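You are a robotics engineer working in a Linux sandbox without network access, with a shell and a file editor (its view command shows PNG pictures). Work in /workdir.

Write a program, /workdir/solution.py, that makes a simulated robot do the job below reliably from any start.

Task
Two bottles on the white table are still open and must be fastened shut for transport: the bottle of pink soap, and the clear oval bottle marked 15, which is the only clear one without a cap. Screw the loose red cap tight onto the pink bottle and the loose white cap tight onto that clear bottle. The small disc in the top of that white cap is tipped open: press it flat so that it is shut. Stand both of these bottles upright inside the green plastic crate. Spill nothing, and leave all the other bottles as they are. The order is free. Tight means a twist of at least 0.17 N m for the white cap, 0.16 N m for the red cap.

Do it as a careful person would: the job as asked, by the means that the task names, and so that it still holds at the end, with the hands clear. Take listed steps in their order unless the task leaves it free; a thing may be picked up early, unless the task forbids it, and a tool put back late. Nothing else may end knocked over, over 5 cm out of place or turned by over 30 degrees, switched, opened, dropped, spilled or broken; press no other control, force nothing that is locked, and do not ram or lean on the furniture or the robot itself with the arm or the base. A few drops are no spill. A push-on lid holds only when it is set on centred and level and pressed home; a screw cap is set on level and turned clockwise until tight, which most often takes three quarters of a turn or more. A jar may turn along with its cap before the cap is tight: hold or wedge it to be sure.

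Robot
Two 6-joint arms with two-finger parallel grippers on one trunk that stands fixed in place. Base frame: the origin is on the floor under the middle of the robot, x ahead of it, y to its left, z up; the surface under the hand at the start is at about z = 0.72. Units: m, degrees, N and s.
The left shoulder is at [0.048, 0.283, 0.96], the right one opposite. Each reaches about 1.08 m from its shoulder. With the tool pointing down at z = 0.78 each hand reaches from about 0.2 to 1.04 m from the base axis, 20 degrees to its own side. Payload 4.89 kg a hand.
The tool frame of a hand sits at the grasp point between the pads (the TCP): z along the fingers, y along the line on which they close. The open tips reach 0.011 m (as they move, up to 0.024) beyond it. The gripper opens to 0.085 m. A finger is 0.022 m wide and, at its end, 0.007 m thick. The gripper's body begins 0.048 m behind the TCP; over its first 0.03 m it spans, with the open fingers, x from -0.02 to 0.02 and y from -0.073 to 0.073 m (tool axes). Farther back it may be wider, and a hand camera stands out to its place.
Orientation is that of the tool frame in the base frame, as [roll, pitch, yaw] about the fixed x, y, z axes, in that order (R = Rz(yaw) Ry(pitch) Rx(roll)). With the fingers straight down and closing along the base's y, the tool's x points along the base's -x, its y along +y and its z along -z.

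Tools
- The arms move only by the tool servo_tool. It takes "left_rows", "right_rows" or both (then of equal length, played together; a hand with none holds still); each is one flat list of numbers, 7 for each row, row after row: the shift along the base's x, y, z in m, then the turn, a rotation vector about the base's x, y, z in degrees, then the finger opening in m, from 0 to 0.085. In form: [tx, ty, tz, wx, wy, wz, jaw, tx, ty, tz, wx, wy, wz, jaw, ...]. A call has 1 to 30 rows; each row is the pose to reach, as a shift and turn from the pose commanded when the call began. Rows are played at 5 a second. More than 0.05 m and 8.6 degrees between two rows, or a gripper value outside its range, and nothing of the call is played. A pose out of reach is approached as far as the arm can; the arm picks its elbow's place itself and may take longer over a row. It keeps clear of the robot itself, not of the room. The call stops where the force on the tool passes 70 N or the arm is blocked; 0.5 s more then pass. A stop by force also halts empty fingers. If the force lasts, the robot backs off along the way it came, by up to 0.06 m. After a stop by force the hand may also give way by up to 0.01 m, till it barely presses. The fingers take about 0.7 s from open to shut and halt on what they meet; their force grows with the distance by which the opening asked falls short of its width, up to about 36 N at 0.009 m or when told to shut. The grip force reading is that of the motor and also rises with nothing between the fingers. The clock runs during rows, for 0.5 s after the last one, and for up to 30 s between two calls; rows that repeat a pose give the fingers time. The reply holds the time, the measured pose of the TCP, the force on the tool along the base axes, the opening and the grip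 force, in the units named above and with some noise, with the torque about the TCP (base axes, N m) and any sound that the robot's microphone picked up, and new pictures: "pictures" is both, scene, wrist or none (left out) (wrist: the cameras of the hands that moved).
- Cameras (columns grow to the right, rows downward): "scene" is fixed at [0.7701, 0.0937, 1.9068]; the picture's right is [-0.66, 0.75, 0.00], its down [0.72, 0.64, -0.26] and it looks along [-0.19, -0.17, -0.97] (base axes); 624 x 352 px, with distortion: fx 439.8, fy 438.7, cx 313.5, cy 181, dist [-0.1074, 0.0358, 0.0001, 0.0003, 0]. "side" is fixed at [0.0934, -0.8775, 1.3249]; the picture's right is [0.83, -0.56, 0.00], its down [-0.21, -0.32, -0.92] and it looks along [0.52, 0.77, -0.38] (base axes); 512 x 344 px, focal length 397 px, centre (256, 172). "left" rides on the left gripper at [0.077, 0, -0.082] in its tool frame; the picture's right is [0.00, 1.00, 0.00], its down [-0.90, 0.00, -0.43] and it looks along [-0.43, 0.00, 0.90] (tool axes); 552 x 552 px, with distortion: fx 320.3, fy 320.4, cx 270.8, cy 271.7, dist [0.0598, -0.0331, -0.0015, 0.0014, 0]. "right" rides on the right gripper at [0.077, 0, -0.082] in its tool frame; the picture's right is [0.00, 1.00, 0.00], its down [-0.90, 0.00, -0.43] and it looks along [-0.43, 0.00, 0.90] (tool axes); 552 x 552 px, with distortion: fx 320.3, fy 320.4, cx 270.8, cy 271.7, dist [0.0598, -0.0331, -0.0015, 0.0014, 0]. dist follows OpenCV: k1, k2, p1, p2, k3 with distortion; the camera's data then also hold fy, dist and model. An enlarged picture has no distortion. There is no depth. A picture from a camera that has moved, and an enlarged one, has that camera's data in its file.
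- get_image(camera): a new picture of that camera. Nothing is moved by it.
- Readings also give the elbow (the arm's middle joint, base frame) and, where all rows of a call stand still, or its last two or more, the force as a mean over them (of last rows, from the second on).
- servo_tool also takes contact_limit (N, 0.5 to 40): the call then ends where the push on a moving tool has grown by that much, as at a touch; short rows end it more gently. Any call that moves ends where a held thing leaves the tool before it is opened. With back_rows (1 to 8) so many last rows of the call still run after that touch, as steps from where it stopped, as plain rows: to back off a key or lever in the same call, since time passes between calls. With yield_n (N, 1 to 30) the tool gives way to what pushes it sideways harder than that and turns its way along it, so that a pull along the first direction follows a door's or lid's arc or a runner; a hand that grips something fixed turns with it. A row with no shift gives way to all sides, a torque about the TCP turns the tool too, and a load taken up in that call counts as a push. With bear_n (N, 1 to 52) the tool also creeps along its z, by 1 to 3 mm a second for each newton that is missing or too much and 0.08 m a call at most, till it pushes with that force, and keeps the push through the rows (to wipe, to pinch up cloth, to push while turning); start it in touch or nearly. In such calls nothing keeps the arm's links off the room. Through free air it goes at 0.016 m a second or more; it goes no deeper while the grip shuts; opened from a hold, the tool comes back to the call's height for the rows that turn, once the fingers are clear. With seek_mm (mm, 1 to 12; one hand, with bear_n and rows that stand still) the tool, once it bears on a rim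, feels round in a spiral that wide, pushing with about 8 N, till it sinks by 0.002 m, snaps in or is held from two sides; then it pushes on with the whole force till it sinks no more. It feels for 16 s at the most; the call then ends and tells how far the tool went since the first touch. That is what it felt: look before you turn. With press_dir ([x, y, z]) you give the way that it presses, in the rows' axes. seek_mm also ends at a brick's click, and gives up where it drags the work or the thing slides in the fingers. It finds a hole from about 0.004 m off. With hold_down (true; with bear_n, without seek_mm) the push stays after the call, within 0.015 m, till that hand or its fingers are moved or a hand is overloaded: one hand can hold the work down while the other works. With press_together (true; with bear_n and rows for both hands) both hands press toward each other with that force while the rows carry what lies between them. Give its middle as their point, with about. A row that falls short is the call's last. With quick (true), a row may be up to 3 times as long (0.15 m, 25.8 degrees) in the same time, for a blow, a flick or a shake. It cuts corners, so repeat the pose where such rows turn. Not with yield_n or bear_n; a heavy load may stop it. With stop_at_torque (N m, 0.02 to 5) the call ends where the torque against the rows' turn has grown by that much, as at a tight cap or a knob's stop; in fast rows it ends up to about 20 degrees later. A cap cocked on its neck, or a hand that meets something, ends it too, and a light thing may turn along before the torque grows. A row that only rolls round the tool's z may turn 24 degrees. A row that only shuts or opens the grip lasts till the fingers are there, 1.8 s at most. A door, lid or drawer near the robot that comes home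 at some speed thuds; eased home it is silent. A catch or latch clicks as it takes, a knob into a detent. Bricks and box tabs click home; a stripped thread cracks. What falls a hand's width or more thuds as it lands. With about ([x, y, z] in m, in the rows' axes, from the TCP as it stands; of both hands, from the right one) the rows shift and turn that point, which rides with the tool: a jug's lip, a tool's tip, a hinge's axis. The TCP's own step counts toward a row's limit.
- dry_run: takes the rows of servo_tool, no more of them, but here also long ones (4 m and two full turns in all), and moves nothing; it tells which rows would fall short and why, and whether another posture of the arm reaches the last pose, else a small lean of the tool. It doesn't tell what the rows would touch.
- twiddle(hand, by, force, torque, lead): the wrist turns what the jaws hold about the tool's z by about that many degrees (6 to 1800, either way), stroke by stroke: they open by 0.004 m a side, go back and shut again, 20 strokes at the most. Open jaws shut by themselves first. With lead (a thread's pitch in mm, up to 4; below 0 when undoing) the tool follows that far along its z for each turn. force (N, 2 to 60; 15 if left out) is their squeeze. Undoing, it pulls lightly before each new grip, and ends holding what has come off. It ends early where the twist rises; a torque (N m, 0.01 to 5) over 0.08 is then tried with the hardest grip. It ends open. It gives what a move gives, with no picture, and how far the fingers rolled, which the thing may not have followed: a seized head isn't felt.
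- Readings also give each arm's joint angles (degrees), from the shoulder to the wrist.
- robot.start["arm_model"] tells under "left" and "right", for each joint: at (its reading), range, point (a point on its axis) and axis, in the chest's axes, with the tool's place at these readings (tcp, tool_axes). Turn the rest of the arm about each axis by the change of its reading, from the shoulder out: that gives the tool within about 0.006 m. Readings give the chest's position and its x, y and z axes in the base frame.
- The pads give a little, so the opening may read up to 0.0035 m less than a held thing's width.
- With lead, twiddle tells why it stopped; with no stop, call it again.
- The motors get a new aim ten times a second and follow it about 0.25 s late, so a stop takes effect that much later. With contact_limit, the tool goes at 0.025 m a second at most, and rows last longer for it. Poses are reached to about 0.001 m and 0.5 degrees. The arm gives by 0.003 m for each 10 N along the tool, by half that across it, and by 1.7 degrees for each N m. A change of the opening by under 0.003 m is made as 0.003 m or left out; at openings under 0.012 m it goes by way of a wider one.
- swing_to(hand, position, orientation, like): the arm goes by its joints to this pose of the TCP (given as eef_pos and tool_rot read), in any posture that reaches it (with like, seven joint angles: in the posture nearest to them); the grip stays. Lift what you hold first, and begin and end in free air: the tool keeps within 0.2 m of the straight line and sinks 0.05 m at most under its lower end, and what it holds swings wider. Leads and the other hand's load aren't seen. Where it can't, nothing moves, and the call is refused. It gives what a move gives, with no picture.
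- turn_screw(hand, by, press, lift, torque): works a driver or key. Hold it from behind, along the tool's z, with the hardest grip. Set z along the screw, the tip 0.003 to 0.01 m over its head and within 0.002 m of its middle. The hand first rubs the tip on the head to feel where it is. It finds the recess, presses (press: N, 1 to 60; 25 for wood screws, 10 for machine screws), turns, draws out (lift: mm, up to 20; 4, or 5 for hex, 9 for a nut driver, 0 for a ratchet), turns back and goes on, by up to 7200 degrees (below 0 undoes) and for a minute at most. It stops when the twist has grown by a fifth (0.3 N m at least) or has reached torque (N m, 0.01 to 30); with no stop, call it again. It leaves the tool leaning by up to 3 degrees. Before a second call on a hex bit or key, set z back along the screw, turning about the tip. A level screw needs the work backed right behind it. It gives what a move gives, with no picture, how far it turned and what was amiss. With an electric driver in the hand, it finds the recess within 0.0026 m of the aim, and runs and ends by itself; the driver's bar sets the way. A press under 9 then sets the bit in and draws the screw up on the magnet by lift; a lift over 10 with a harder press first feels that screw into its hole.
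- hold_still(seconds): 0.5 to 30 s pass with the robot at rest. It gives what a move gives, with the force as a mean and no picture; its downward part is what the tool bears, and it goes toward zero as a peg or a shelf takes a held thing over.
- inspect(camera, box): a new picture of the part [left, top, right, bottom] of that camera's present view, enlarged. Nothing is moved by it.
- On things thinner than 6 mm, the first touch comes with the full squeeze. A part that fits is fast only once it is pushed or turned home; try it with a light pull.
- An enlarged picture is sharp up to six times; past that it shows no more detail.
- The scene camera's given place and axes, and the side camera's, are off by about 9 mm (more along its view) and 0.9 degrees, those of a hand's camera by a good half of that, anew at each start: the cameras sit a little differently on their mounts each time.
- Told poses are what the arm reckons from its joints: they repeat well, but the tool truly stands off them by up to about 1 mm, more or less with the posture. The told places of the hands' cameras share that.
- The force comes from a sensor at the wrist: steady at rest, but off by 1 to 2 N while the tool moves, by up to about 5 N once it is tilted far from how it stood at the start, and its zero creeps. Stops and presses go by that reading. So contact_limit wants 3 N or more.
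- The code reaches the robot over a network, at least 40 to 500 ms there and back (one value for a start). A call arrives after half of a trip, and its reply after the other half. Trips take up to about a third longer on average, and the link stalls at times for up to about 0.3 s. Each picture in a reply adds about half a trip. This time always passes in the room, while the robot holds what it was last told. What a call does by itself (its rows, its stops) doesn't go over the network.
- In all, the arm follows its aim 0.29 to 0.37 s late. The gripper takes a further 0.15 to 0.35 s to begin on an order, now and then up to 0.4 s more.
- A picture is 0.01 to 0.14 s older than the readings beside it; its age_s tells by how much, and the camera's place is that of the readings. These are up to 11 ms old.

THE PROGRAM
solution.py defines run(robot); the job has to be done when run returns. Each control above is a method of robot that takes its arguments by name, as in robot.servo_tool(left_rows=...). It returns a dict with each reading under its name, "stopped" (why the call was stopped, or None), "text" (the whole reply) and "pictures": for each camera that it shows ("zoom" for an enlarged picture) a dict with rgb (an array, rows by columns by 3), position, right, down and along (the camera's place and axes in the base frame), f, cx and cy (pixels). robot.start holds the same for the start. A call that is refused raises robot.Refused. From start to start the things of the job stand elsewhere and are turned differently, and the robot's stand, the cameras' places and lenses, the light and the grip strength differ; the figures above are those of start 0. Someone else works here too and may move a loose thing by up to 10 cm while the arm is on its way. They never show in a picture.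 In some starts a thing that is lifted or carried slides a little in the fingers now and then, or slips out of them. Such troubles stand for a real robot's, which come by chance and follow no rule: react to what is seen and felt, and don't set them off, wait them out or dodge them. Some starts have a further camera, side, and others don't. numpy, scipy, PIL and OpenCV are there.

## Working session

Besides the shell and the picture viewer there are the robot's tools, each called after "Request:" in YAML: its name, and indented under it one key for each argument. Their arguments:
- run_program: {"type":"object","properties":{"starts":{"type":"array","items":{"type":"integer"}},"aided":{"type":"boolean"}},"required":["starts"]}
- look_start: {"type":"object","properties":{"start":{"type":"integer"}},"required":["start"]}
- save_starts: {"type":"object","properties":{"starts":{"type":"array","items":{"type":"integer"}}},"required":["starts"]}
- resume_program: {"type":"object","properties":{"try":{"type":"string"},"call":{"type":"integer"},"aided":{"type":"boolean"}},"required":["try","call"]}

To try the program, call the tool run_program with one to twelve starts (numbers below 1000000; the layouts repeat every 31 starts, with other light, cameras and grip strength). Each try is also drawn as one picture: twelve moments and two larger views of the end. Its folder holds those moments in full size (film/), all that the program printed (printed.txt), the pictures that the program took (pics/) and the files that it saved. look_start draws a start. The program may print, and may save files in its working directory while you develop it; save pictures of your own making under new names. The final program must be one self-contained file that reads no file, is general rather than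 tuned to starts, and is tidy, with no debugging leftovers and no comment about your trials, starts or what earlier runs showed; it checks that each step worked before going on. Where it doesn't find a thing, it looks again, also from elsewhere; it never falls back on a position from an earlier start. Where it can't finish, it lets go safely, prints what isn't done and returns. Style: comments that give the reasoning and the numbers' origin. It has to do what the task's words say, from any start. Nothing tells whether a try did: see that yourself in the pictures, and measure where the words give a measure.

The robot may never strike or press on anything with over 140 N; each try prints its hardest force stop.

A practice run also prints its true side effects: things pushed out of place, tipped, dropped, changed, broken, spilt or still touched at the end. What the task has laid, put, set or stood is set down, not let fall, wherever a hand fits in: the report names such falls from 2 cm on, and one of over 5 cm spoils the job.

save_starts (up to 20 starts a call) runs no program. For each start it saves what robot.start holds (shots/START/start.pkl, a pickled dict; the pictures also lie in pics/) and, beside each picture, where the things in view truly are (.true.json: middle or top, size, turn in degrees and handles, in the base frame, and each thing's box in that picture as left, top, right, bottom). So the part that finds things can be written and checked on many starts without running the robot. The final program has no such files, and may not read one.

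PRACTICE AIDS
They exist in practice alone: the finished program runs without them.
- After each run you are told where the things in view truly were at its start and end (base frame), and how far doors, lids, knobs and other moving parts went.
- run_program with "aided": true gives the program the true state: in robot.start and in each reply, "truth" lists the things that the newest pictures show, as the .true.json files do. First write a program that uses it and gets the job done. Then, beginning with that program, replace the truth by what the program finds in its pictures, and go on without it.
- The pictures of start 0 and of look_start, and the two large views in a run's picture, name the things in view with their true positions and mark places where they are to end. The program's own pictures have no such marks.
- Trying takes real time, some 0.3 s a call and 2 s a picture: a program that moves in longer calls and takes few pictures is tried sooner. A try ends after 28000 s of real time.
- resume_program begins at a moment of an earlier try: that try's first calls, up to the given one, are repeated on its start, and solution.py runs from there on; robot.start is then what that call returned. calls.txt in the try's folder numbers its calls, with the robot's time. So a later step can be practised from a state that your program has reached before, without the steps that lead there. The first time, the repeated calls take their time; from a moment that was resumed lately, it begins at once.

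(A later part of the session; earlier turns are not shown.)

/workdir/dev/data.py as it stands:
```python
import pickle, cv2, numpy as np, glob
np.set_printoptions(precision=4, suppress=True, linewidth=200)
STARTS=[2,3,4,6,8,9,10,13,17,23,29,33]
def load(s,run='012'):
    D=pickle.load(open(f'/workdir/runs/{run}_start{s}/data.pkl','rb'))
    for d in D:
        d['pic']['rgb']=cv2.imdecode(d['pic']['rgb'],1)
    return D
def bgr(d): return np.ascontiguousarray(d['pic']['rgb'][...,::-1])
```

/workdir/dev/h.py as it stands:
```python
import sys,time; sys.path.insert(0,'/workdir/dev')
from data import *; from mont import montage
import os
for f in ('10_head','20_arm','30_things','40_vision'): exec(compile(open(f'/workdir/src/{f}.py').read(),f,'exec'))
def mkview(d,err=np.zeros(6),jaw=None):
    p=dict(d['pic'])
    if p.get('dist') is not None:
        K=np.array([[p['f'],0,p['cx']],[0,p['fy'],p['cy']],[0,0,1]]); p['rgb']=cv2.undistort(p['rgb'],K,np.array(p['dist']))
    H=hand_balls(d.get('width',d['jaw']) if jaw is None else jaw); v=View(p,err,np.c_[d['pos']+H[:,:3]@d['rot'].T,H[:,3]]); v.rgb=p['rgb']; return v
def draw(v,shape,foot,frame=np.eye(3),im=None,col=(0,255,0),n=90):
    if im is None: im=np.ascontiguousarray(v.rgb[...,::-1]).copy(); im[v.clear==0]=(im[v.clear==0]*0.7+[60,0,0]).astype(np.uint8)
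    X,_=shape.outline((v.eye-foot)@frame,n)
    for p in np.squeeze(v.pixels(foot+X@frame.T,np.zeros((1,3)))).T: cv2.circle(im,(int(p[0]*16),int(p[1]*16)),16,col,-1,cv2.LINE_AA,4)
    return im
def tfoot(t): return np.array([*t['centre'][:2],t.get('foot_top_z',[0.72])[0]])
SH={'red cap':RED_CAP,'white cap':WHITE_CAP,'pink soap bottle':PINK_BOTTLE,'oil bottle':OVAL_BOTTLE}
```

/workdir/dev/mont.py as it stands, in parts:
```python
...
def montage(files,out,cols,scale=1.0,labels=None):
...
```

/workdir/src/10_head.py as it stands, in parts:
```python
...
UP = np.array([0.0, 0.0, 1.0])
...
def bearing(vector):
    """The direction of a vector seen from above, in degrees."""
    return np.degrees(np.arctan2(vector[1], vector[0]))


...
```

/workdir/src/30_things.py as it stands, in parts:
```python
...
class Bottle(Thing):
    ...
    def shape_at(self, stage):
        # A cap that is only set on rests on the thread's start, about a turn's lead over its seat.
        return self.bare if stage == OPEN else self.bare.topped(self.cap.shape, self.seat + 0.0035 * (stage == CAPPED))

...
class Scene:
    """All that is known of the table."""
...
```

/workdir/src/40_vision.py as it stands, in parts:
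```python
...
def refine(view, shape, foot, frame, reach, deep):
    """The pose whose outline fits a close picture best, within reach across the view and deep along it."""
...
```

Request:
run_program:
  starts: [111,112]
  aided: true

```text
start 111: the program ran to its end; ended at 747 s after 482 calls; force stops 0; side effects: none; picture: runs/017_start111/film.png
truly, at the start (base frame, m): pink soap bottle middle [0.636, 0.174, 0.792], turned -4.0 degrees; oil bottle middle [0.674, 0.345, 0.797], turned -38.0 degrees; first oil bottle press disc middle [0.5, 0.27, 0.745], turned to 22.0 degrees (shut 0.0, open 22.0); plastic crate middle [0.649, -0.267, 0.805], turned 62.0 degrees
truly, at the end (base frame, m): pink soap bottle middle [0.637, 0.17, 0.792], turned -173.0 degrees; oil bottle middle [0.58, 0.279, 0.797], turned 93.0 degrees; first oil bottle press disc middle [0.58, 0.279, 0.882], turned to 0.0 degrees (shut 0.0, open 22.0); plastic crate middle [0.649, -0.267, 0.805], turned 62.0 degrees
truly, parts that move: first oil bottle press disc turns from 0 (shut) to 22 (open) degrees: 22 at the start, 0 to 22 on the way, 0 at the end; second oil bottle press disc turns from 0 (shut) to 22 (open) degrees: 0 at the start, 0 to 0 on the way, 0 at the end; third oil bottle press disc turns from 0 (shut) to 22 (open) degrees: 0 at the start, 0 to 0 on the way, 0 at the end; near sanitiser bottle press disc turns from 0 (shut) to 22 (open) degrees: 14 at the start, 14 to 14 on the way, 14 at the end; fourth oil bottle press disc turns from 0 (shut) to 22 (open) degrees: 0 at the start, 0 to 0 on the way, 0 at the end
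Starting over from a fresh look: there is no way to carry the oval bottle.
   t 356.1 pic 49 ['work', 'put_in_crate', 'carry', 'height']
Starting over from a fresh look: the left arm fell short of [ 0.53 -0.27  1.15  0.    0.  ].
   t 406.7 pic 54 ['survey', 'overview', 'travel', 'move']
Starting over from a fresh look: the left arm fell short of [ 0.53 -0.27  1.15  0.    0.  ].
   t 448.2 pic 59 ['survey', 'overview', 'travel', 'move']
Starting over from a fresh look: the left arm fell short of [ 0.53 -0.27  1.15  0.    0.  ].
   t 490.2 pic 64 ['survey', 'overview', 'travel', 'move']
Starting over from a fresh look: the left arm fell short of [ 0.53 -0.27  1.15  0.    0.  ].
   t 534.0 pic 69 ['survey', 'overview', 'travel', 'move']
Starting over from a fresh look: the left arm fell short of [ 0.53 -0.27  1.15  0.    0.  ].
   t 575.8 pic 74 ['survey', 'overview', 'travel', 'move']
Starting over from a fresh look: the left arm fell short of [ 0.53 -0.27  1.15  0.    0.  ].
   t 617.1 pic 79 ['survey', 'overview', 'travel', 'move']
Starting over from a fresh look: the left arm fell short of [ 0.53 -0.27  1.15  0.    0.  ].
   t 658.5 pic 84 ['survey', 'overview', 'travel', 'move']
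Starting over from a fresh look: the left arm fell short of [ 0.53 -0.27  1.15  0.    0.  ].
   t 698.6 pic 89 ['survey', 'overview', 'travel', 'move']
Starting over from a fresh look: the left arm fell short of [ 0.53 -0.27  1.15  0.    0.  ].
   t 740.1 pic 94 ['survey', 'overview', 'travel', 'move']
Not done for the pink bottle: tighten its cap, stand it in the crate.
Not done for the oval bottle: stand it in the crate.
t 747.0 cpu 17 pics 94

start 112: the program ran to its end; ended at 701 s after 469 calls; force stops 0; side effects: none; picture: runs/017_start112/film.png
truly, at the start (base frame, m): pink soap bottle middle [0.452, 0.11, 0.792], turned -75.0 degrees; oil bottle middle [0.663, 0.373, 0.797], turned 116.0 degrees; first oil bottle press disc middle [0.45, 0.17, 0.745], turned to 22.0 degrees (shut 0.0, open 22.0); plastic crate middle [0.567, -0.216, 0.805], turned 4.0 degrees
truly, at the end (base frame, m): pink soap bottle middle [0.48, 0.1, 0.792], turned 117.0 degrees; oil bottle middle [0.668, 0.371, 0.797], turned -56.0 degrees; first oil bottle press disc middle [0.668, 0.37, 0.882], turned to 22.0 degrees (shut 0.0, open 22.0); plastic crate middle [0.567, -0.216, 0.805], turned 4.0 degrees
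truly, parts that move: first oil bottle press disc turns from 0 (shut) to 22 (open) degrees: 22 at the start, 22 to 22 on the way, 22 at the end; near sanitiser bottle press disc turns from 0 (shut) to 22 (open) degrees: 14 at the start, 14 to 14 on the way, 14 at the end; fourth oil bottle press disc turns from 0 (shut) to 22 (open) degrees: 0 at the start, 0 to 0 on the way, 0 at the end
Starting over from a fresh look: the green crate was not found.
   t 329.0 pic 47 ['work', 'put_in_crate', 'check_crate', 'find_crate']
Starting over from a fresh look: the left arm fell short of [ 0.53 -0.27  1.15  0.    0.  ].
   t 381.2 pic 52 ['survey', 'overview', 'travel', 'move']
Starting over from a fresh look: the left arm fell short of [ 0.53 -0.27  1.15  0.    0.  ].
   t 421.7 pic 57 ['survey', 'overview', 'travel', 'move']
Starting over from a fresh look: the left arm fell short of [ 0.53 -0.27  1.15  0.    0.  ].
   t 462.3 pic 62 ['survey', 'overview', 'travel', 'move']
Starting over from a fresh look: the left arm fell short of [ 0.53 -0.27  1.15  0.    0.  ].
   t 501.6 pic 67 ['survey', 'overview', 'travel', 'move']
Starting over from a fresh look: the left arm fell short of [ 0.53 -0.27  1.15  0.    0.  ].
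   t 539.3 pic 72 ['survey', 'overview', 'travel', 'move']
Starting over from a fresh look: the left arm fell short of [ 0.53 -0.27  1.15  0.    0.  ].
   t 578.7 pic 77 ['survey', 'overview', 'travel', 'move']
Starting over from a fresh look: the left arm fell short of [ 0.53 -0.27  1.15  0.    0.  ].
   t 616.7 pic 82 ['survey', 'overview', 'travel', 'move']
Starting over from a fresh look: the left arm fell short of [ 0.53 -0.27  1.15  0.    0.  ].
   t 655.9 pic 87 ['survey', 'overview', 'travel', 'move']
Starting over from a fresh look: the left arm fell short of [ 0.53 -0.27  1.15  0.    0.  ].
   t 693.8 pic 92 ['survey', 'overview', 'travel', 'move']
Not done for the pink bottle: stand it in the crate.
Not done for the oval bottle: tighten its cap, shut its disc, stand it in the crate.
t 700.8 cpu 17 pics 92
```

```bash
cd /workdir && awk '$1<400' runs/017_start111/log.txt | grep -v " pic " | cut -c1-130; grep -A3 -B3 "short" runs/017_start111/trace.txt | sed -n 1,6p | cut -c1-600; awk '$1>215 && $1<335' runs/017_start112/log.txt | cut -c1-130 | tail -12
```

```text
  13.3 crate 0.52 [ 0.654 -0.262  0.72 ] 61.5
  13.3 candidate pink bottle 0.58 [0.64  0.178 0.72 ] [0. 0. 1.]
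  20.3 glance left pink bottle 0.87 [-8.2  0.5 -6.2] 7.0
  24.1 glance left pink bottle 0.89 [ 8.4 -4.2 -2.7] 5.3
  27.8 glance left pink bottle 0.83 [-0.5 -0.6 -2.2] 0.3
  27.8 bare 0.8576665 capped 0.61693645
  27.8 candidate red cap 1.01 [0.508 0.13  0.72 ] [0. 0. 1.]
  30.0 glance left red cap 0.98 [ 2.8 -0.2 -1.8] 7.0
  33.8 glance left red cap 1.0 [-0.1 -0.1 -1.8] 1.6
  36.4 glance left red cap 0.98 [ 0.2  0.5 -1.7] 0.3
  36.4 candidate oval bottle 0.33 [ 0.416 -0.37   0.72 ] [0. 0. 1.]
  48.4 glance right oval bottle 0.21 [ 19.4  -2.8 -29. ] 7.0
  48.4 glance right oval bottle 0.19 [ -8.1  19.1 -10.2] 7.0
  48.4 glance right oval bottle 0.19 [ -8.6  21.  -15.7] 7.0
  48.4 candidate oval bottle 0.3 [0.672 0.346 0.72 ] [0. 0. 1.]
  60.8 glance left oval bottle 0.64 [ 2.2 -2.2 -1.7] 7.0
  64.5 glance left oval bottle 0.7 [ 1.8  0.5 -2.7] 0.6
  67.3 glance left oval bottle 0.65 [-0.4  0.5 -0.8] 0.3
  67.3 bare 0.67375153 capped 0.35393775
  67.3 candidate white cap 0.67 [0.5  0.27 0.72] [0. 0. 1.]
  70.2 glance left white cap 0.8 [ 0.6  0.6 -2.8] 7.0
  72.8 glance left white cap 0.75 [ 0.8 -0.3 -3.9] 0.5
  75.4 glance left white cap 0.73 [-0.6 -1.1 -3.8] 0.3
  75.4 crate 0.67 [ 0.648 -0.268  0.72 ] 62.0
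  75.4 pick red cap [  0.5108   0.13     0.749  -18.2651   0.    ] room 0.057
  81.8 glance left red cap 1.0 [-0.1  0.  -0.5] 0.2
  84.8 glance left red cap 0.88 [ 0.2 -0.3 -0.7] 0.2
  94.6 glance left pink bottle 0.84 [ 0.1 -0.  -0.5] 0.2
  96.5 slide red cap 1.13 -0.0
 101.4 set on depth 12.9 aside [0. 0. 0.]
 108.4 glance left pink bottle 0.7 [-0.5 -1.  -1.3] 2.0
 117.8 run down [ 0.5 -1.4 -2.1] [-0.12  0.09  0.02]
 130.8 glance left pink bottle 0.67 [0.2 0.  0.2] 3.0
 140.7 run down [ 0.4 -0.2 -1.6] [-0.01 -0.02  0.01]
 145.7 pick white cap [ 0.5007  0.2697  0.7515 -2.0788  0.    ] room 0.09
 150.3 round oval bottle 0.24 [-0.048 -0.112  0.   ]
 150.3 glance left white cap 0.77 [ 0.8 -0.  -2.4] 0.2
 153.1 glance left white cap 0.69 [ 0.7 -0.  -0.7] 0.2
 163.6 glance left oval bottle 0.68 [ 0.4 -0.1 -0.1] 0.2
 165.3 slide white cap 1.06 0.6
 168.7 set on depth -0.9 aside [0. 0. 0.]
 173.7 set on depth 13.1 aside [1.1944 0.1158 0.    ]
 180.6 glance left oval bottle 0.52 [-1.4  0.3 -1.2] 2.0
 190.4 run down [ 1.5  0.5 -2.1] [ 0.07 -0.17  0.02]
 203.3 glance left oval bottle 0.46 [-0.8  0.3 -0.7] 3.0
 213.1 run down [ 0.1  0.5 -1.5] [ 0.03 -0.08  0.02]
 217.0 station [0.58 0.28 0.72] -90.0 -63.067
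 223.1 glance left oval bottle 0.51 [ 0.9  1.3 -4. ] 3.0
 231.8 weight oval bottle 1.7
 239.2 touch down True [-0.3  0.2  0.1]
 242.7 glance left oval bottle 0.52 [ 1.4 -1.5 -3. ] 4.0
 252.9 glance left oval bottle 0.73 [ 0.2 -0.4 -0.4] 0.6
 266.1 glance right oval bottle 0.48 [-4.8 -1.2  0.7] 4.0
 268.8 glance right oval bottle 0.5 [5.4 5.7 1. ] 4.2
 271.6 glance right oval bottle 0.54 [-0.5  0.6  1. ] 0.3
 277.8 glance right oval bottle 0.55 [-0.3  0.6 -0.8] 0.2
 287.6 twist [0.26 0.29 0.3 ] after -13.4 [-1.1  0.6  0. ] 22.7
 301.8 press 0.6 0.3 [-4.  -4.9 41.9]
 315.8 press 0.7 0.2 [-4.2 -6.2 44.2]
 325.9 glance right oval bottle 0.55 [-0.2 -0.1 -1.3] 2.0
 328.8 glance right oval bottle 0.51 [ 0.3  0.3 -0.9] 0.6
 331.5 glance right oval bottle 0.55 [-0.6  0.3  0.3] 0.3
 346.8 glance right oval bottle 0.51 [-0.   0.8 -2. ] 4.0
 356.1 weight oval bottle 2.7
 356.1 TROUBLE there is no way to carry the oval bottle [ 0.3506  0.5495  1.1999 -0.3017  0.5   ] [ 0.582   0.28    0.8971 44.2998
 363.9 touch down True [-0.3  0.3  0.2]
#254 404.3 left n1 [0.0013, -0.0283, 0.0025, 0.6991, 0.5012, -0.1969, 0.085] {} -> [0.5277, -0.2432, 1.1474] [-179.2, 0.6, -179.8] F[0.1, 0.1, -0.3] T[-0.01, 0.0, -0.01] w0.0852 []
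#255 405.5 left n2 [0.0, 0.0, 0.0, 0.0, 0.0, 0.0, 0.085] {} -> [0.5277, -0.2431, 1.1474] [-179.2, 0.6, -179.8] F[0.2, 0.0, -0.2] T[0.01, 0.01, -0.01] w0.0852 []
#256 406.7 left n2 [0.0, 0.0, 0.0, 0.0, 0.0, 0.0, 0.085] {} -> [0.5277, -0.2431, 1.1474] [-179.2, 0.6, -179.8] F[0.1, -0.1, -0.3] T[0.03, 0.0, -0.01] w0.0852 []
###  406.7 TROUBLE the left arm fell short of [ 0.53 -0.27  1.15  0.    0.  ] [ 0.5277 -0.2431  1.1474  0.1916  0.6001] [ 0.3498 -0.5499  1.1998  0.1005  0.1   ]
#257 411.5 left n19 [-0.1777, 0.7931, 0.0526, 0.112, 1.1172, 94.4125, 0.085] {} -> [0.3493, 0.5498, 1.1995] [-179.9, -0.1, -85.4] F[-0.1, -0.4, 0.4] T[0.08, -0.03, -0.02] w0.0852 []
#258 413.6 left n6 [0.0, 0.0, 0.0, 0.1778, -0.1513, -94.5999, 0.085] {} -> [0.3503, 0.5497, 1.1997] [-179.9, 0.2, 179.7] F[0.0, -0.2, -0.1] T[0.04, -0.01, -0.01] w0.0852 []
 263.0 set on depth 12.4 aside [-1.1146  0.4446  0.    ]
 268.6 glance left oval bottle 0.46 [-0.4  0.6 -1.7] 2.0
 278.0 run down [ 0.7  0.2 -1.9] [-0.04 -0.06  0.03]
 284.9 pic 42 refind_turned
 290.2 glance left oval bottle 0.39 [ 1.5  1.5 -2. ] 3.0
 299.8 run down [ 1.1  0.4 -1.4] [0.09 0.09 0.04]
 303.4 pic 44 refind_turned
 315.2 glance right pink bottle 0.66 [-0.1 -0.2  0.2] 4.0
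 323.2 weight pink bottle 3.5
 329.0 pic 46 check_crate
 329.0 crate 0.3 [ 0.568 -0.342  0.72 ] -1.0
 329.0 TROUBLE the green crate was not found [ 0.3502  0.5498  1.2001 -0.2     0.2   ] [ 0.4969 -0.2224  1.0803 39.3003  0.1   ]
```

```bash
cd /workdir && cat >> dev/h.py <<'EOF'
def loadrun(name):
    D=pickle.load(open(f'/workdir/runs/{name}/data.pkl','rb'))
    for d in D: d['pic']['rgb']=cv2.imdecode(d['pic']['rgb'],1)
    return D
TN={'pink bottle':'pink soap bottle','oval bottle':'oil bottle','red cap':'red cap','white cap':'white cap'}
def shape_of(th):
    S=Scene()
    for b in S.bottles:
        if b.name==th['name']: return b.shape_at(th['stage'])
        if b.cap.name==th['name']: return b.cap.shape
EOF
cat > dev/t11.py <<'EOF'
from h import *
ims=[]
for r in sys.argv[1:]:
    D=loadrun(r)
    for i,d in enumerate(D):
        th=d['thing']
        if d['tag']=='glance' and th['stage'] in(None,0) and TN[th['name']] in d['truth'] and d['side']=='left' and d['t']<270:
            f=tfoot(d['truth'][TN[th['name']]]); sh=shape_of(th); v=mkview(d,D[36]['err']); q,g,fr=refine(v,sh,th['foot'],th['frame'],0.012,0.003); q2,g2,fr=refine(v,sh,th['foot'],th['frame'],0.012,0.00001)
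            a=g+sh.height*UP; ray=a-v.eye; lev=v.eye+ray*(f[2]+sh.height-v.eye[2])/ray[2]
            print(i,d['by'][:8],th['name'],f"z{d['pos'][2]:.2f} yaw{bearing(d['rot'][:,1])-90:.0f} belief",((th['foot']-f)[:2]*1000).round(1),'fit',((g-f)*1000).round(1),'at height',((lev-f)[:2]*1000).round(1))
            if th['name']=='white cap': ims.append(draw(v,sh,g,n=160))
montage(ims,'m1.png',5,0.7)
EOF
cd dev && python3 t11.py 017_start111 017_start112; grep "set on" ../runs/017_start112/log.txt
```

```text
4 circle pink bottle z0.97 yaw-250 belief [4. 4.] fit [ 0.7 -0.2 -0.4] at height [ 0.8 -0.4]
5 circle pink bottle z0.97 yaw-10 belief [-1.7  4. ] fit [ 0.7 -0.1  0.2] at height [ 0.8 -0.1]
6 circle pink bottle z0.97 yaw-131 belief [ 0.8 -0.1] fit [ 0.7 -0.2 -0.5] at height [ 0.8 -0. ]
7 circle red cap z0.97 yaw-138 belief [-2. -0.] fit [ 0.5 -0.4 -1.4] at height [ 0.8 -0.2]
8 circle red cap z0.97 yaw-18 belief [1.  0.1] fit [ 0.8  0.  -0.3] at height [0.7 0. ]
9 circle red cap z0.97 yaw-258 belief [ 0.7 -0.1] fit [ 0.9 -0.1  0.2] at height [ 0.8 -0. ]
13 circle oval bottle z0.97 yaw-114 belief [-2.  1.] fit [ 0.7 -0.5 -0.4] at height [ 0.7 -0.4]
14 circle oval bottle z0.97 yaw6 belief [ 0.5 -0.5] fit [ 1.6  0.  -1.9] at height [ 0.7 -0.1]
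15 circle oval bottle z0.97 yaw-235 belief [ 0.7 -0.2] fit [ 0.5 -0.   0.4] at height [0.4 0.1]
16 circle white cap z0.97 yaw-242 belief [ 0. -0.] fit [ 0.7  0.4 -2.1] at height [ 1.  -0.1]
17 circle white cap z0.97 yaw-2 belief [ 0.9 -0.1] fit [ 1.7 -0.3 -3.9] at height [ 0.6 -0.3]
18 circle white cap z0.97 yaw-122 belief [ 0.8 -0.2] fit [ 0.1 -1.2 -4.8] at height [ 0.7 -0.1]
20 take_cap red cap z0.96 yaw-18 belief [ 0.8 -0. ] fit [ 0.7 -0.1 -0.3] at height [ 0.7 -0.1]
21 take_cap red cap z0.80 yaw-18 belief [ 0.8 -0. ] fit [ 0.6 -0.1 -0.1] at height [ 0.6 -0.1]
22 put_cap_ pink bottle z0.96 yaw-11 belief [ 0.8 -0.1] fit [ 0.8 -0.  -0.6] at height [0.5 0. ]
29 take_cap white cap z0.96 yaw-2 belief [ 0.7 -0.3] fit [ 1.4 -0.3 -2.4] at height [ 0.7 -0.3]
30 take_cap white cap z0.80 yaw-2 belief [ 0.8 -0.3] fit [ 1.5 -0.3 -0.7] at height [ 1.  -0.3]
31 put_cap_ oval bottle z0.96 yaw6 belief [ 0.6 -0.2] fit [ 0.5 -0.3  1. ] at height [ 1.  -0.3]
4 circle pink bottle z0.97 yaw-262 belief [0. 8.] fit [ 1.8 -0.8 -0. ] at height [ 1.8 -0.8]
5 circle pink bottle z0.97 yaw-22 belief [-2.8  2.1] fit [ 0.9 -0.8  0.8] at height [ 1.3 -0.9]
6 circle pink bottle z0.97 yaw-142 belief [ 1.4 -0.8] fit [ 1.  -0.6 -0.2] at height [ 1.1 -0.6]
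7 circle red cap z0.97 yaw-150 belief [ 0. -0.] fit [ 1.4 -0.7  0.3] at height [ 1.4 -0.7]
8 circle red cap z0.97 yaw-30 belief [ 2.2 -1.2] fit [ 1.4 -0.5 -0.3] at height [ 1.3 -0.5]
9 circle red cap z0.97 yaw90 belief [ 1.3 -0.6] fit [ 1.3 -0.9 -0.1] at height [ 1.3 -0.9]
13 circle oval bottle z0.97 yaw-112 belief [5. 1.] fit [ 1.7 -0.5  0.1] at height [ 1.7 -0.5]
14 circle oval bottle z0.97 yaw9 belief [ 1.7 -0.6] fit [ 1.9 -0.9  0.3] at height [ 2.  -0.9]
15 circle oval bottle z0.97 yaw-232 belief [ 1.9 -0.7] fit [ 0.9 -0.1 -1.1] at height [ 1.2 -0.5]
16 circle white cap z0.97 yaw-256 belief [ 2. -0.] fit [ 1.6  0.1 -1.8] at height [ 1.7 -0.4]
17 circle white cap z0.97 yaw-15 belief [ 1.7 -0.3] fit [ 2.3 -1.  -3.2] at height [ 1.5 -0.8]
18 circle white cap z0.97 yaw-136 belief [ 1.6 -0.7] fit [ 1.5 -1.  -1. ] at height [ 1.7 -0.8]
20 take_cap red cap z0.96 yaw-40 belief [ 1.3 -0.7] fit [ 1.3 -0.8 -0.2] at height [ 1.2 -0.8]
21 take_cap red cap z0.80 yaw-40 belief [ 1.3 -0.7] fit [ 1.6 -0.9 -0.4] at height [ 1.4 -0.8]
22 put_cap_ pink bottle z0.96 yaw-33 belief [ 1.3 -0.7] fit [ 1.4 -0.9 -0.5] at height [ 1.2 -0.8]
37 take_cap white cap z0.96 yaw74 belief [ 1.6 -0.7] fit [ 1.7  0.1 -1.6] at height [ 1.6 -0.3]
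38 take_cap white cap z0.80 yaw74 belief [ 1.6 -0.6] fit [ 1.7  0.3 -0.7] at height [ 1.6 -0.1]
39 put_cap_ oval bottle z0.96 yaw-262 belief [ 1.7 -0.6] fit [ 1.7 -0.4  0.7] at height [ 1.6 -0.1]
  96.3 set on depth 12.1 aside [0. 0. 0.]
 251.2 set on depth -1.7 aside [0. 0. 0.]
 254.7 set on depth -1.7 aside [-0.1722  1.1876  0.    ]
 258.1 set on depth -1.6 aside [ 0.1722 -1.1876  0.    ]
 263.0 set on depth 12.4 aside [-1.1146  0.4446  0.    ]
```

View /workdir/dev/m1.png

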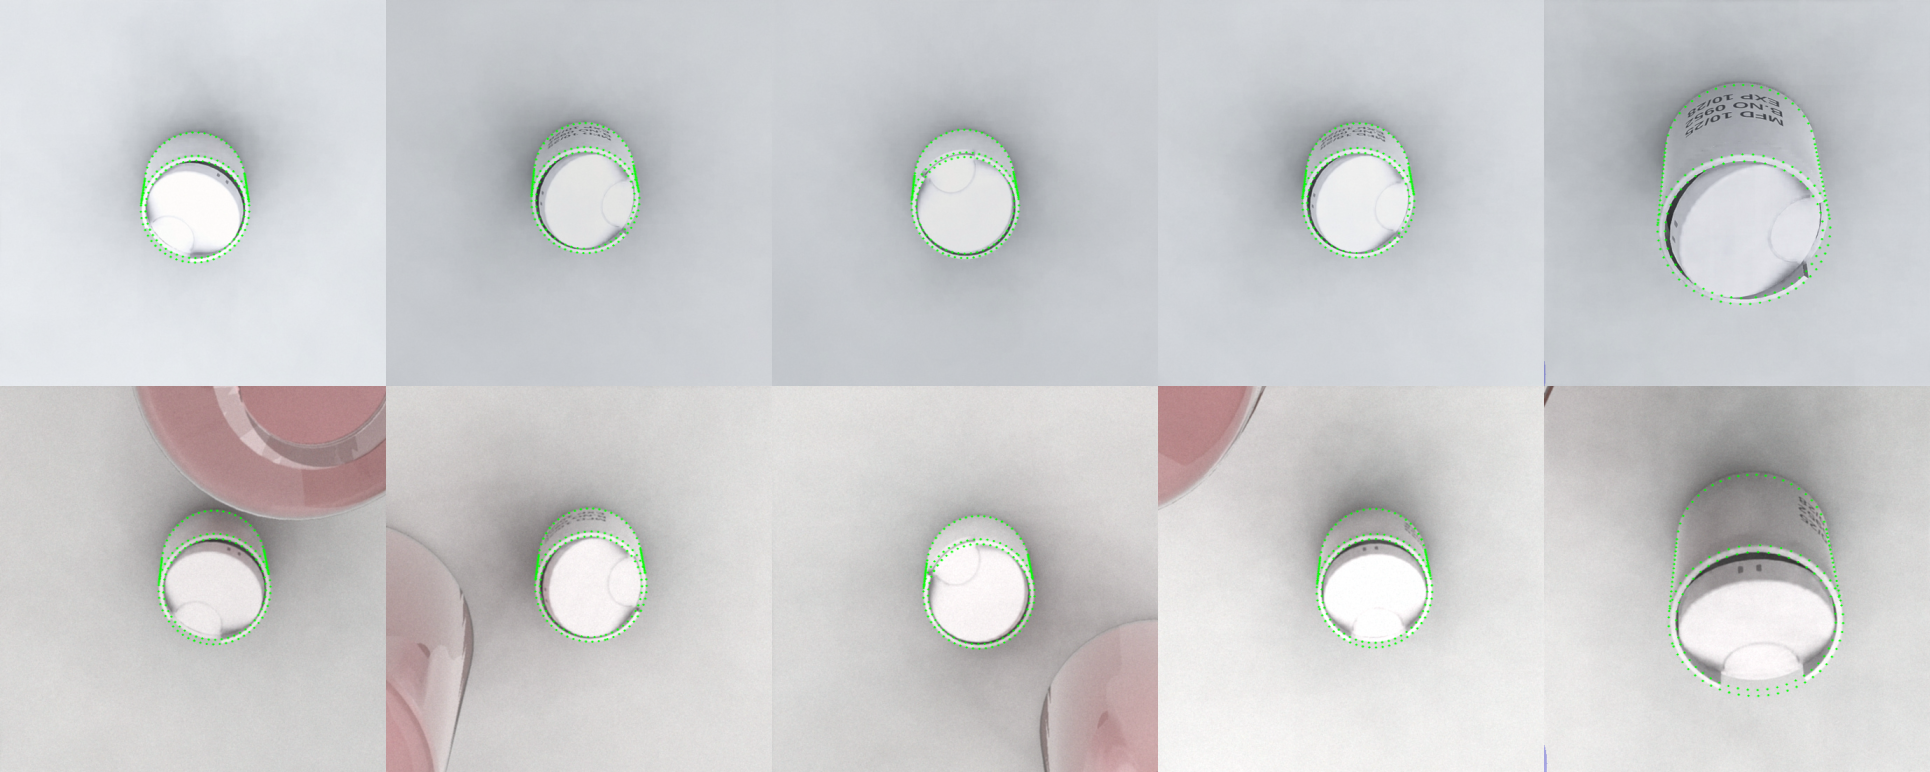

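```bash
cd /workdir; ls; wc -l src/*.py dev/hooks.py; cat build.sh; cat src/10_head.py src/20_arm.py
```

```text
__pycache__
build.sh
dev
pics
runs
shots
solution.py
src
src_old
start0
   87 src/10_head.py
  190 src/20_arm.py
  239 src/30_things.py
  167 src/40_vision.py
  173 src/45_eyes.py
  399 src/50_job.py
   44 dev/hooks.py
 1299 total
#!/bin/bash
cd /workdir
if [ "$1" = final ]; then cat src/*.py | grep -v '^ *say(\|^ *report(' > solution.py
else cat src/*.py dev/hooks.py "$@" > solution.py; fi
python3 -m py_compile solution.py && python3 -m pyflakes solution.py 2>/dev/null; wc -l solution.py
from contextlib import suppress
from itertools import product

import cv2
import numpy as np
from scipy.spatial.transform import Rotation

UP = np.array([0.0, 0.0, 1.0])
TABLE = 0.72
SAFE = TABLE + 0.24  # a TCP this high takes the fingers, and a cap in them, over bottles and crate
PARK = {"left": [0.35, 0.55, 1.2], "right": [0.35, -0.55, 1.2]}  # out of the other arm's way and view
NO_SHIFT = np.zeros((1, 3))
STILL = [0.0] * 6


class Trouble(Exception):
    """A step did not work; the text says what was seen or felt."""


def heading(degrees):
    """The level unit vector that points this way."""
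    return np.array([np.cos(np.radians(degrees)), np.sin(np.radians(degrees)), 0.0])


def bearing(vector):
    """The direction of a vector seen from above, in degrees."""
    return np.degrees(np.arctan2(vector[1], vector[0]))


def wrap(degrees, middle=0.0):
    """The same angle, within half a turn of the middle."""
    return (degrees - middle + 180.0) % 360.0 - 180.0 + middle


def apart(a, b):
    """The distance between two points seen from above."""
    return float(np.hypot(a[0] - b[0], a[1] - b[1]))


def pose(point, yaw, tilt=0.0):
    """A hand's pose: x, y, z, yaw, tilt. The jaws always close along a level line.

    With no tilt the fingers point down and the camera stands on the side opposite to yaw.
    A tilt swings the fingers up towards yaw, and the camera under the hand.
    """
    return np.array([*point[:3], yaw, tilt], float)


def axes(where):
    """The tool's x, y and z at a pose, as the columns of a matrix."""
    ahead, tilt = heading(where[3]), np.radians(where[4])
    along = np.sin(tilt) * ahead - np.cos(tilt) * UP
    across = heading(where[3] + 90.0)
    return np.stack([np.cross(across, along), across, along], 1)


def shifted(where, shift):
    return pose(where[:3] + shift, where[3], where[4])


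def backed(where, distance):
    """The pose drawn back along the fingers."""
    return shifted(where, -distance * axes(where)[:, 2])




def at_height(where, z):
    return pose([where[0], where[1], z], where[3], where[4])


def drawn_out(where):
    """The pose drawn back along the fingers till they are clear of whatever they stood round."""
    if abs(where[4]) > 32.0:
        return backed(where, 0.09)
    return backed(where, max(0.045, (SAFE - where[2]) / np.cos(np.radians(where[4]))))


def upright(yaw):
    """The axes of an upright thing that is turned by this much."""
    return Rotation.from_euler("z", yaw, degrees=True).as_matrix()


def grid(reach, step):
    """Level shifts on a square grid about zero."""
    line = step * np.arange(-round(reach / step), round(reach / step) + 1)
    return np.stack(np.meshgrid(line, line, [0.0]), -1).reshape(-1, 3)
def tip_reach(jaw):
    """How far the finger tips stand beyond the TCP: 0.011 m open, 0.024 m shut, on an arc."""
    return 0.011 + 0.013 * (1.0 - (jaw / 0.085) ** 3)


def beads(a, b, radius):
    """A rod from a to b as a row of overlapping balls (x, y, z, radius)."""
    count = 2 + int(np.linalg.norm(np.subtract(b, a)) / (0.7 * radius))
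    return np.c_[np.linspace(a, b, count), np.full(count, radius)]


def hand_balls(jaw):
    """Balls that cover the hand, in the tool frame; the sizes are read off pictures of it."""
    tip, rods = tip_reach(jaw), []
    for side in (-1, 1):
        pad, knuckle = side * (jaw / 2 + 0.006), side * (jaw / 2 + 0.021)
        crank = side * (0.051 + 0.14 * jaw)
        for x in (-0.005, 0.005):
            rods.append(beads([x, pad, tip - 0.0065], [x, pad, tip - 0.04], 0.007))
            rods.append(beads([x, knuckle, tip - 0.047], [x, crank, tip - 0.095], 0.011))
        rods.append(beads([0, pad, tip - 0.047], [0, side * 0.013, -0.07], 0.013))
        rods.append(beads([0, side * 0.008, -0.067], [0, side * 0.023, -0.085], 0.021))
    for angle in range(0, 360, 30):
        rods.append([[*(0.029 * heading(angle))[:2], -0.111, 0.011]])
    rods.append(beads([0, 0, -0.135], [0, 0, -0.27], 0.041))
    rods.append(beads([0.04, 0, -0.114], [0.07, 0, -0.1], 0.009))
    rods.append([[0.083, 0, -0.093, 0.02]])
    rods.append(beads([-0.04, 0, -0.094], [-0.04, 0, -0.11], 0.021))
    return np.vstack(rods)


class Link:
    """The robot's controls, with the newest readings kept."""

    def __init__(self, robot):
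        self.robot, self.readings = robot, dict(robot.start)

    def call(self, control, **arguments):
        try:
            reply = getattr(self.robot, control)(**arguments)
        except self.robot.Refused as refusal:
            raise Trouble(f"{control} was refused: {refusal}")
        self.readings.update(reply)
        return reply


class Arm:
    """One arm: where its links would be at a pose, and checked moves between poses."""

    def __init__(self, link, side):
        self.link, self.side = link, side
        model = link.readings["arm_model"][side]
        points, joint_axes = np.array(model["point"]), np.array(model["axis"])
        self.shoulder = points[0] + link.readings["chest position"]
        # The links' lengths, and their offsets along the shoulder's level axis, from the model.
        offsets = (points - points[0]) @ joint_axes[1]
        flat = points - np.outer(offsets, joint_axes[1])
        self.upper_arm = np.linalg.norm(flat[3] - flat[1])
        self.forearm = np.linalg.norm(flat[4] - flat[3])
        self.wrist_offset = offsets[5]
        self.wrist_link = abs((points[6] - points[5]) @ joint_axes[5])
        self.hand_length = abs((model["tcp"] - points[5]) @ joint_axes[6])
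        self.jaw = self.opening = 0.085
        self.yaw = 0.0

    def read(self, name):
        return np.array(self.link.readings[f"{self.side}_{name}"], float)

    @property
    def rotation(self):
        return Rotation.from_euler("xyz", self.read("tool_rot"), degrees=True)

    @property
    def where(self):
        """The measured pose; its yaw is counted on from the last one, as the wrist is wound."""
        _, across, along = self.rotation.as_matrix().T
        yaw = wrap(bearing(across) - 90.0, self.yaw)
        return pose(self.read("eef_pos"), yaw, np.degrees(np.arctan2(along @ heading(yaw), -along[2])))

    def facing(self, point):
        """The way the arm points when its wrist is at this point; also the yaw at mid roll."""
        reach = max(apart(point, self.shoulder), 1.05 * abs(self.wrist_offset))
        return bearing(point[:2] - self.shoulder[:2]) - np.degrees(np.arcsin(self.wrist_offset / reach))

    def balls(self, where, hand):
        """Balls that cover hand, wrist and forearm at a pose, or None if it is out of easy reach or too low."""
        frame = axes(where)
        centre = where[:3] - self.hand_length * frame[:, 2]
        facing = self.facing(centre)
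        ahead, sideways = heading(facing), heading(facing + 90.0)
        bend = np.cross(frame[:, 2], sideways)
        if np.linalg.norm(bend) < 0.35:  # within 20 degrees of the wrist's singular pose
            return None
        bend /= np.linalg.norm(bend)
        wrist = centre - self.wrist_link * bend
        out, high = (wrist - self.shoulder) @ ahead, wrist[2] - self.shoulder[2]
        cosine = (out ** 2 + high ** 2 - self.upper_arm ** 2 - self.forearm ** 2) / (2 * self.upper_arm * self.forearm)
        roll = np.degrees(np.arctan2(np.cross(bend, frame[:, 0]) @ frame[:, 2], -bend @ frame[:, 0]))
        # The elbow stays between 20 and 150 degrees, the roll 5 short of its stops at 175.
        if not -0.87 < cosine < 0.94 or abs(roll) > 170.0 or abs(where[3] - facing) > 180.0 or out < 0.12:
            return None
        elbow_bend = np.arccos(cosine)
        rise = np.arctan2(high, out) + np.arctan2(self.forearm * np.sin(elbow_bend), self.upper_arm + self.forearm * cosine)
        elbow = self.shoulder + self.upper_arm * (np.cos(rise) * ahead + np.sin(rise) * UP)
        inner = wrist - self.wrist_offset * sideways
        balls = np.vstack([np.c_[where[:3] + hand[:, :3] @ frame.T, hand[:, 3]],
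                           beads(centre, wrist - 0.025 * bend, 0.043),
                           beads(wrist, inner - 0.2 * self.wrist_offset * sideways, 0.043),
                           beads(inner, elbow, 0.045)])
        return balls if np.min(balls[:, 2] - balls[:, 3]) > TABLE + 0.002 else None

    def play(self, rows, **options):
        """Play rows of shift and turn with the present opening; tells whether a touch ended them."""
        flat = [float(number) for row in rows for number in (*row, self.jaw)]
        stopped = self.link.call("servo_tool", **{self.side + "_rows": flat}, **options)["stopped"]
        if stopped and not ("contact_limit" in options and "as was asked" in stopped):
            raise Trouble(f"the {self.side} arm {stopped}")
        return bool(stopped)

    def reached(self, goal):
        miss = self.where - goal
        return np.linalg.norm(miss[:3]) < 0.003 and np.hypot(miss[3], miss[4]) < 2.0

    def move(self, goal, step=0.045, **options):
        """Go straight to a pose by this step a row; tells whether a touch ended the move."""
        for _ in range(5):
            start, rotation = self.where, self.rotation
            way = goal - start
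            count = int(np.ceil(max(np.linalg.norm(way[:3]) / step, np.hypot(way[3], way[4]) / 7.8, 1)))
            rows = []
            for row in range(1, min(count, 22) + 1):  # 22 rows keep a call's turn under half a turn
                via = start + way * row / count
                turn = Rotation.from_matrix(axes(via)) * rotation.inv()
                rows.append([*(via - start)[:3], *turn.as_rotvec(degrees=True)])
            self.yaw = via[3]
            if self.play(rows, **options):
                return True
            for _ in range(2):  # the arm lags, most of all where its wrist must swing
                if not self.reached(via):
                    self.play([STILL] * 2)
            if self.reached(goal):  # else the rest follows, as after a press, whose aim lay deeper
                return False
        raise Trouble(f"the {self.side} arm fell short of {np.round(goal, 3)}")

    def roll(self, degrees, step=23.0, **options):
        """Turn about the tool's own z, anticlockwise from above."""
        count = int(np.ceil(abs(degrees) / step))
        axis, before = -self.rotation.as_matrix()[:, 2], self.read("joint angles")[6]
        rows = [[0, 0, 0, *(axis * degrees * row / count)] for row in range(1, count + 1)]
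        yaw = self.where[3]
        try:
            self.play(rows + rows[-1:], **options)
        finally:
            self.yaw = yaw + np.sign(degrees) * abs(self.read("joint angles")[6] - before)

    def grip(self, jaw):
        """Set the opening, wait for the fingers, and tell the opening that they reached."""
        if jaw != self.jaw:
            self.jaw, self.opening = jaw, jaw or self.opening
            self.play([STILL] * 2)
        return float(self.read("gripper_width"))


    def weigh(self):
        """The upward force on the tool, as a mean at rest."""
        self.play([STILL] * 3)
        return self.read("force")[2]

    def travel(self, goal, step=0.045):
        """Up to a height that clears everything, across, and down to the goal."""
        if self.where[2] < SAFE - 0.04:
            self.move(at_height(self.where, SAFE), step)
        start, over = self.where, at_height(goal, max(goal[2], SAFE - 0.03))
        wound = start[3] - self.facing(start) + self.facing(goal)
        if abs(goal[3] - wound) > 70.0 and abs(goal[4]) < 1.0:  # a pure roll may go three times as fast
            if not self.reached(pose(over, wound)):
                self.move(pose(over, wound), step)
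            self.roll(goal[3] - self.where[3])
        elif not self.reached(over):
            self.move(over, step)
        if goal[2] < over[2]:
            self.move(goal, step)

    def let_go(self):
        """Open as wide as before the grip, and draw back along the fingers till they are clear."""
        self.grip(self.opening)
        self.move(drawn_out(self.where), 0.02)

    def park(self):
        self.travel(pose(PARK[self.side], 0.0))
```

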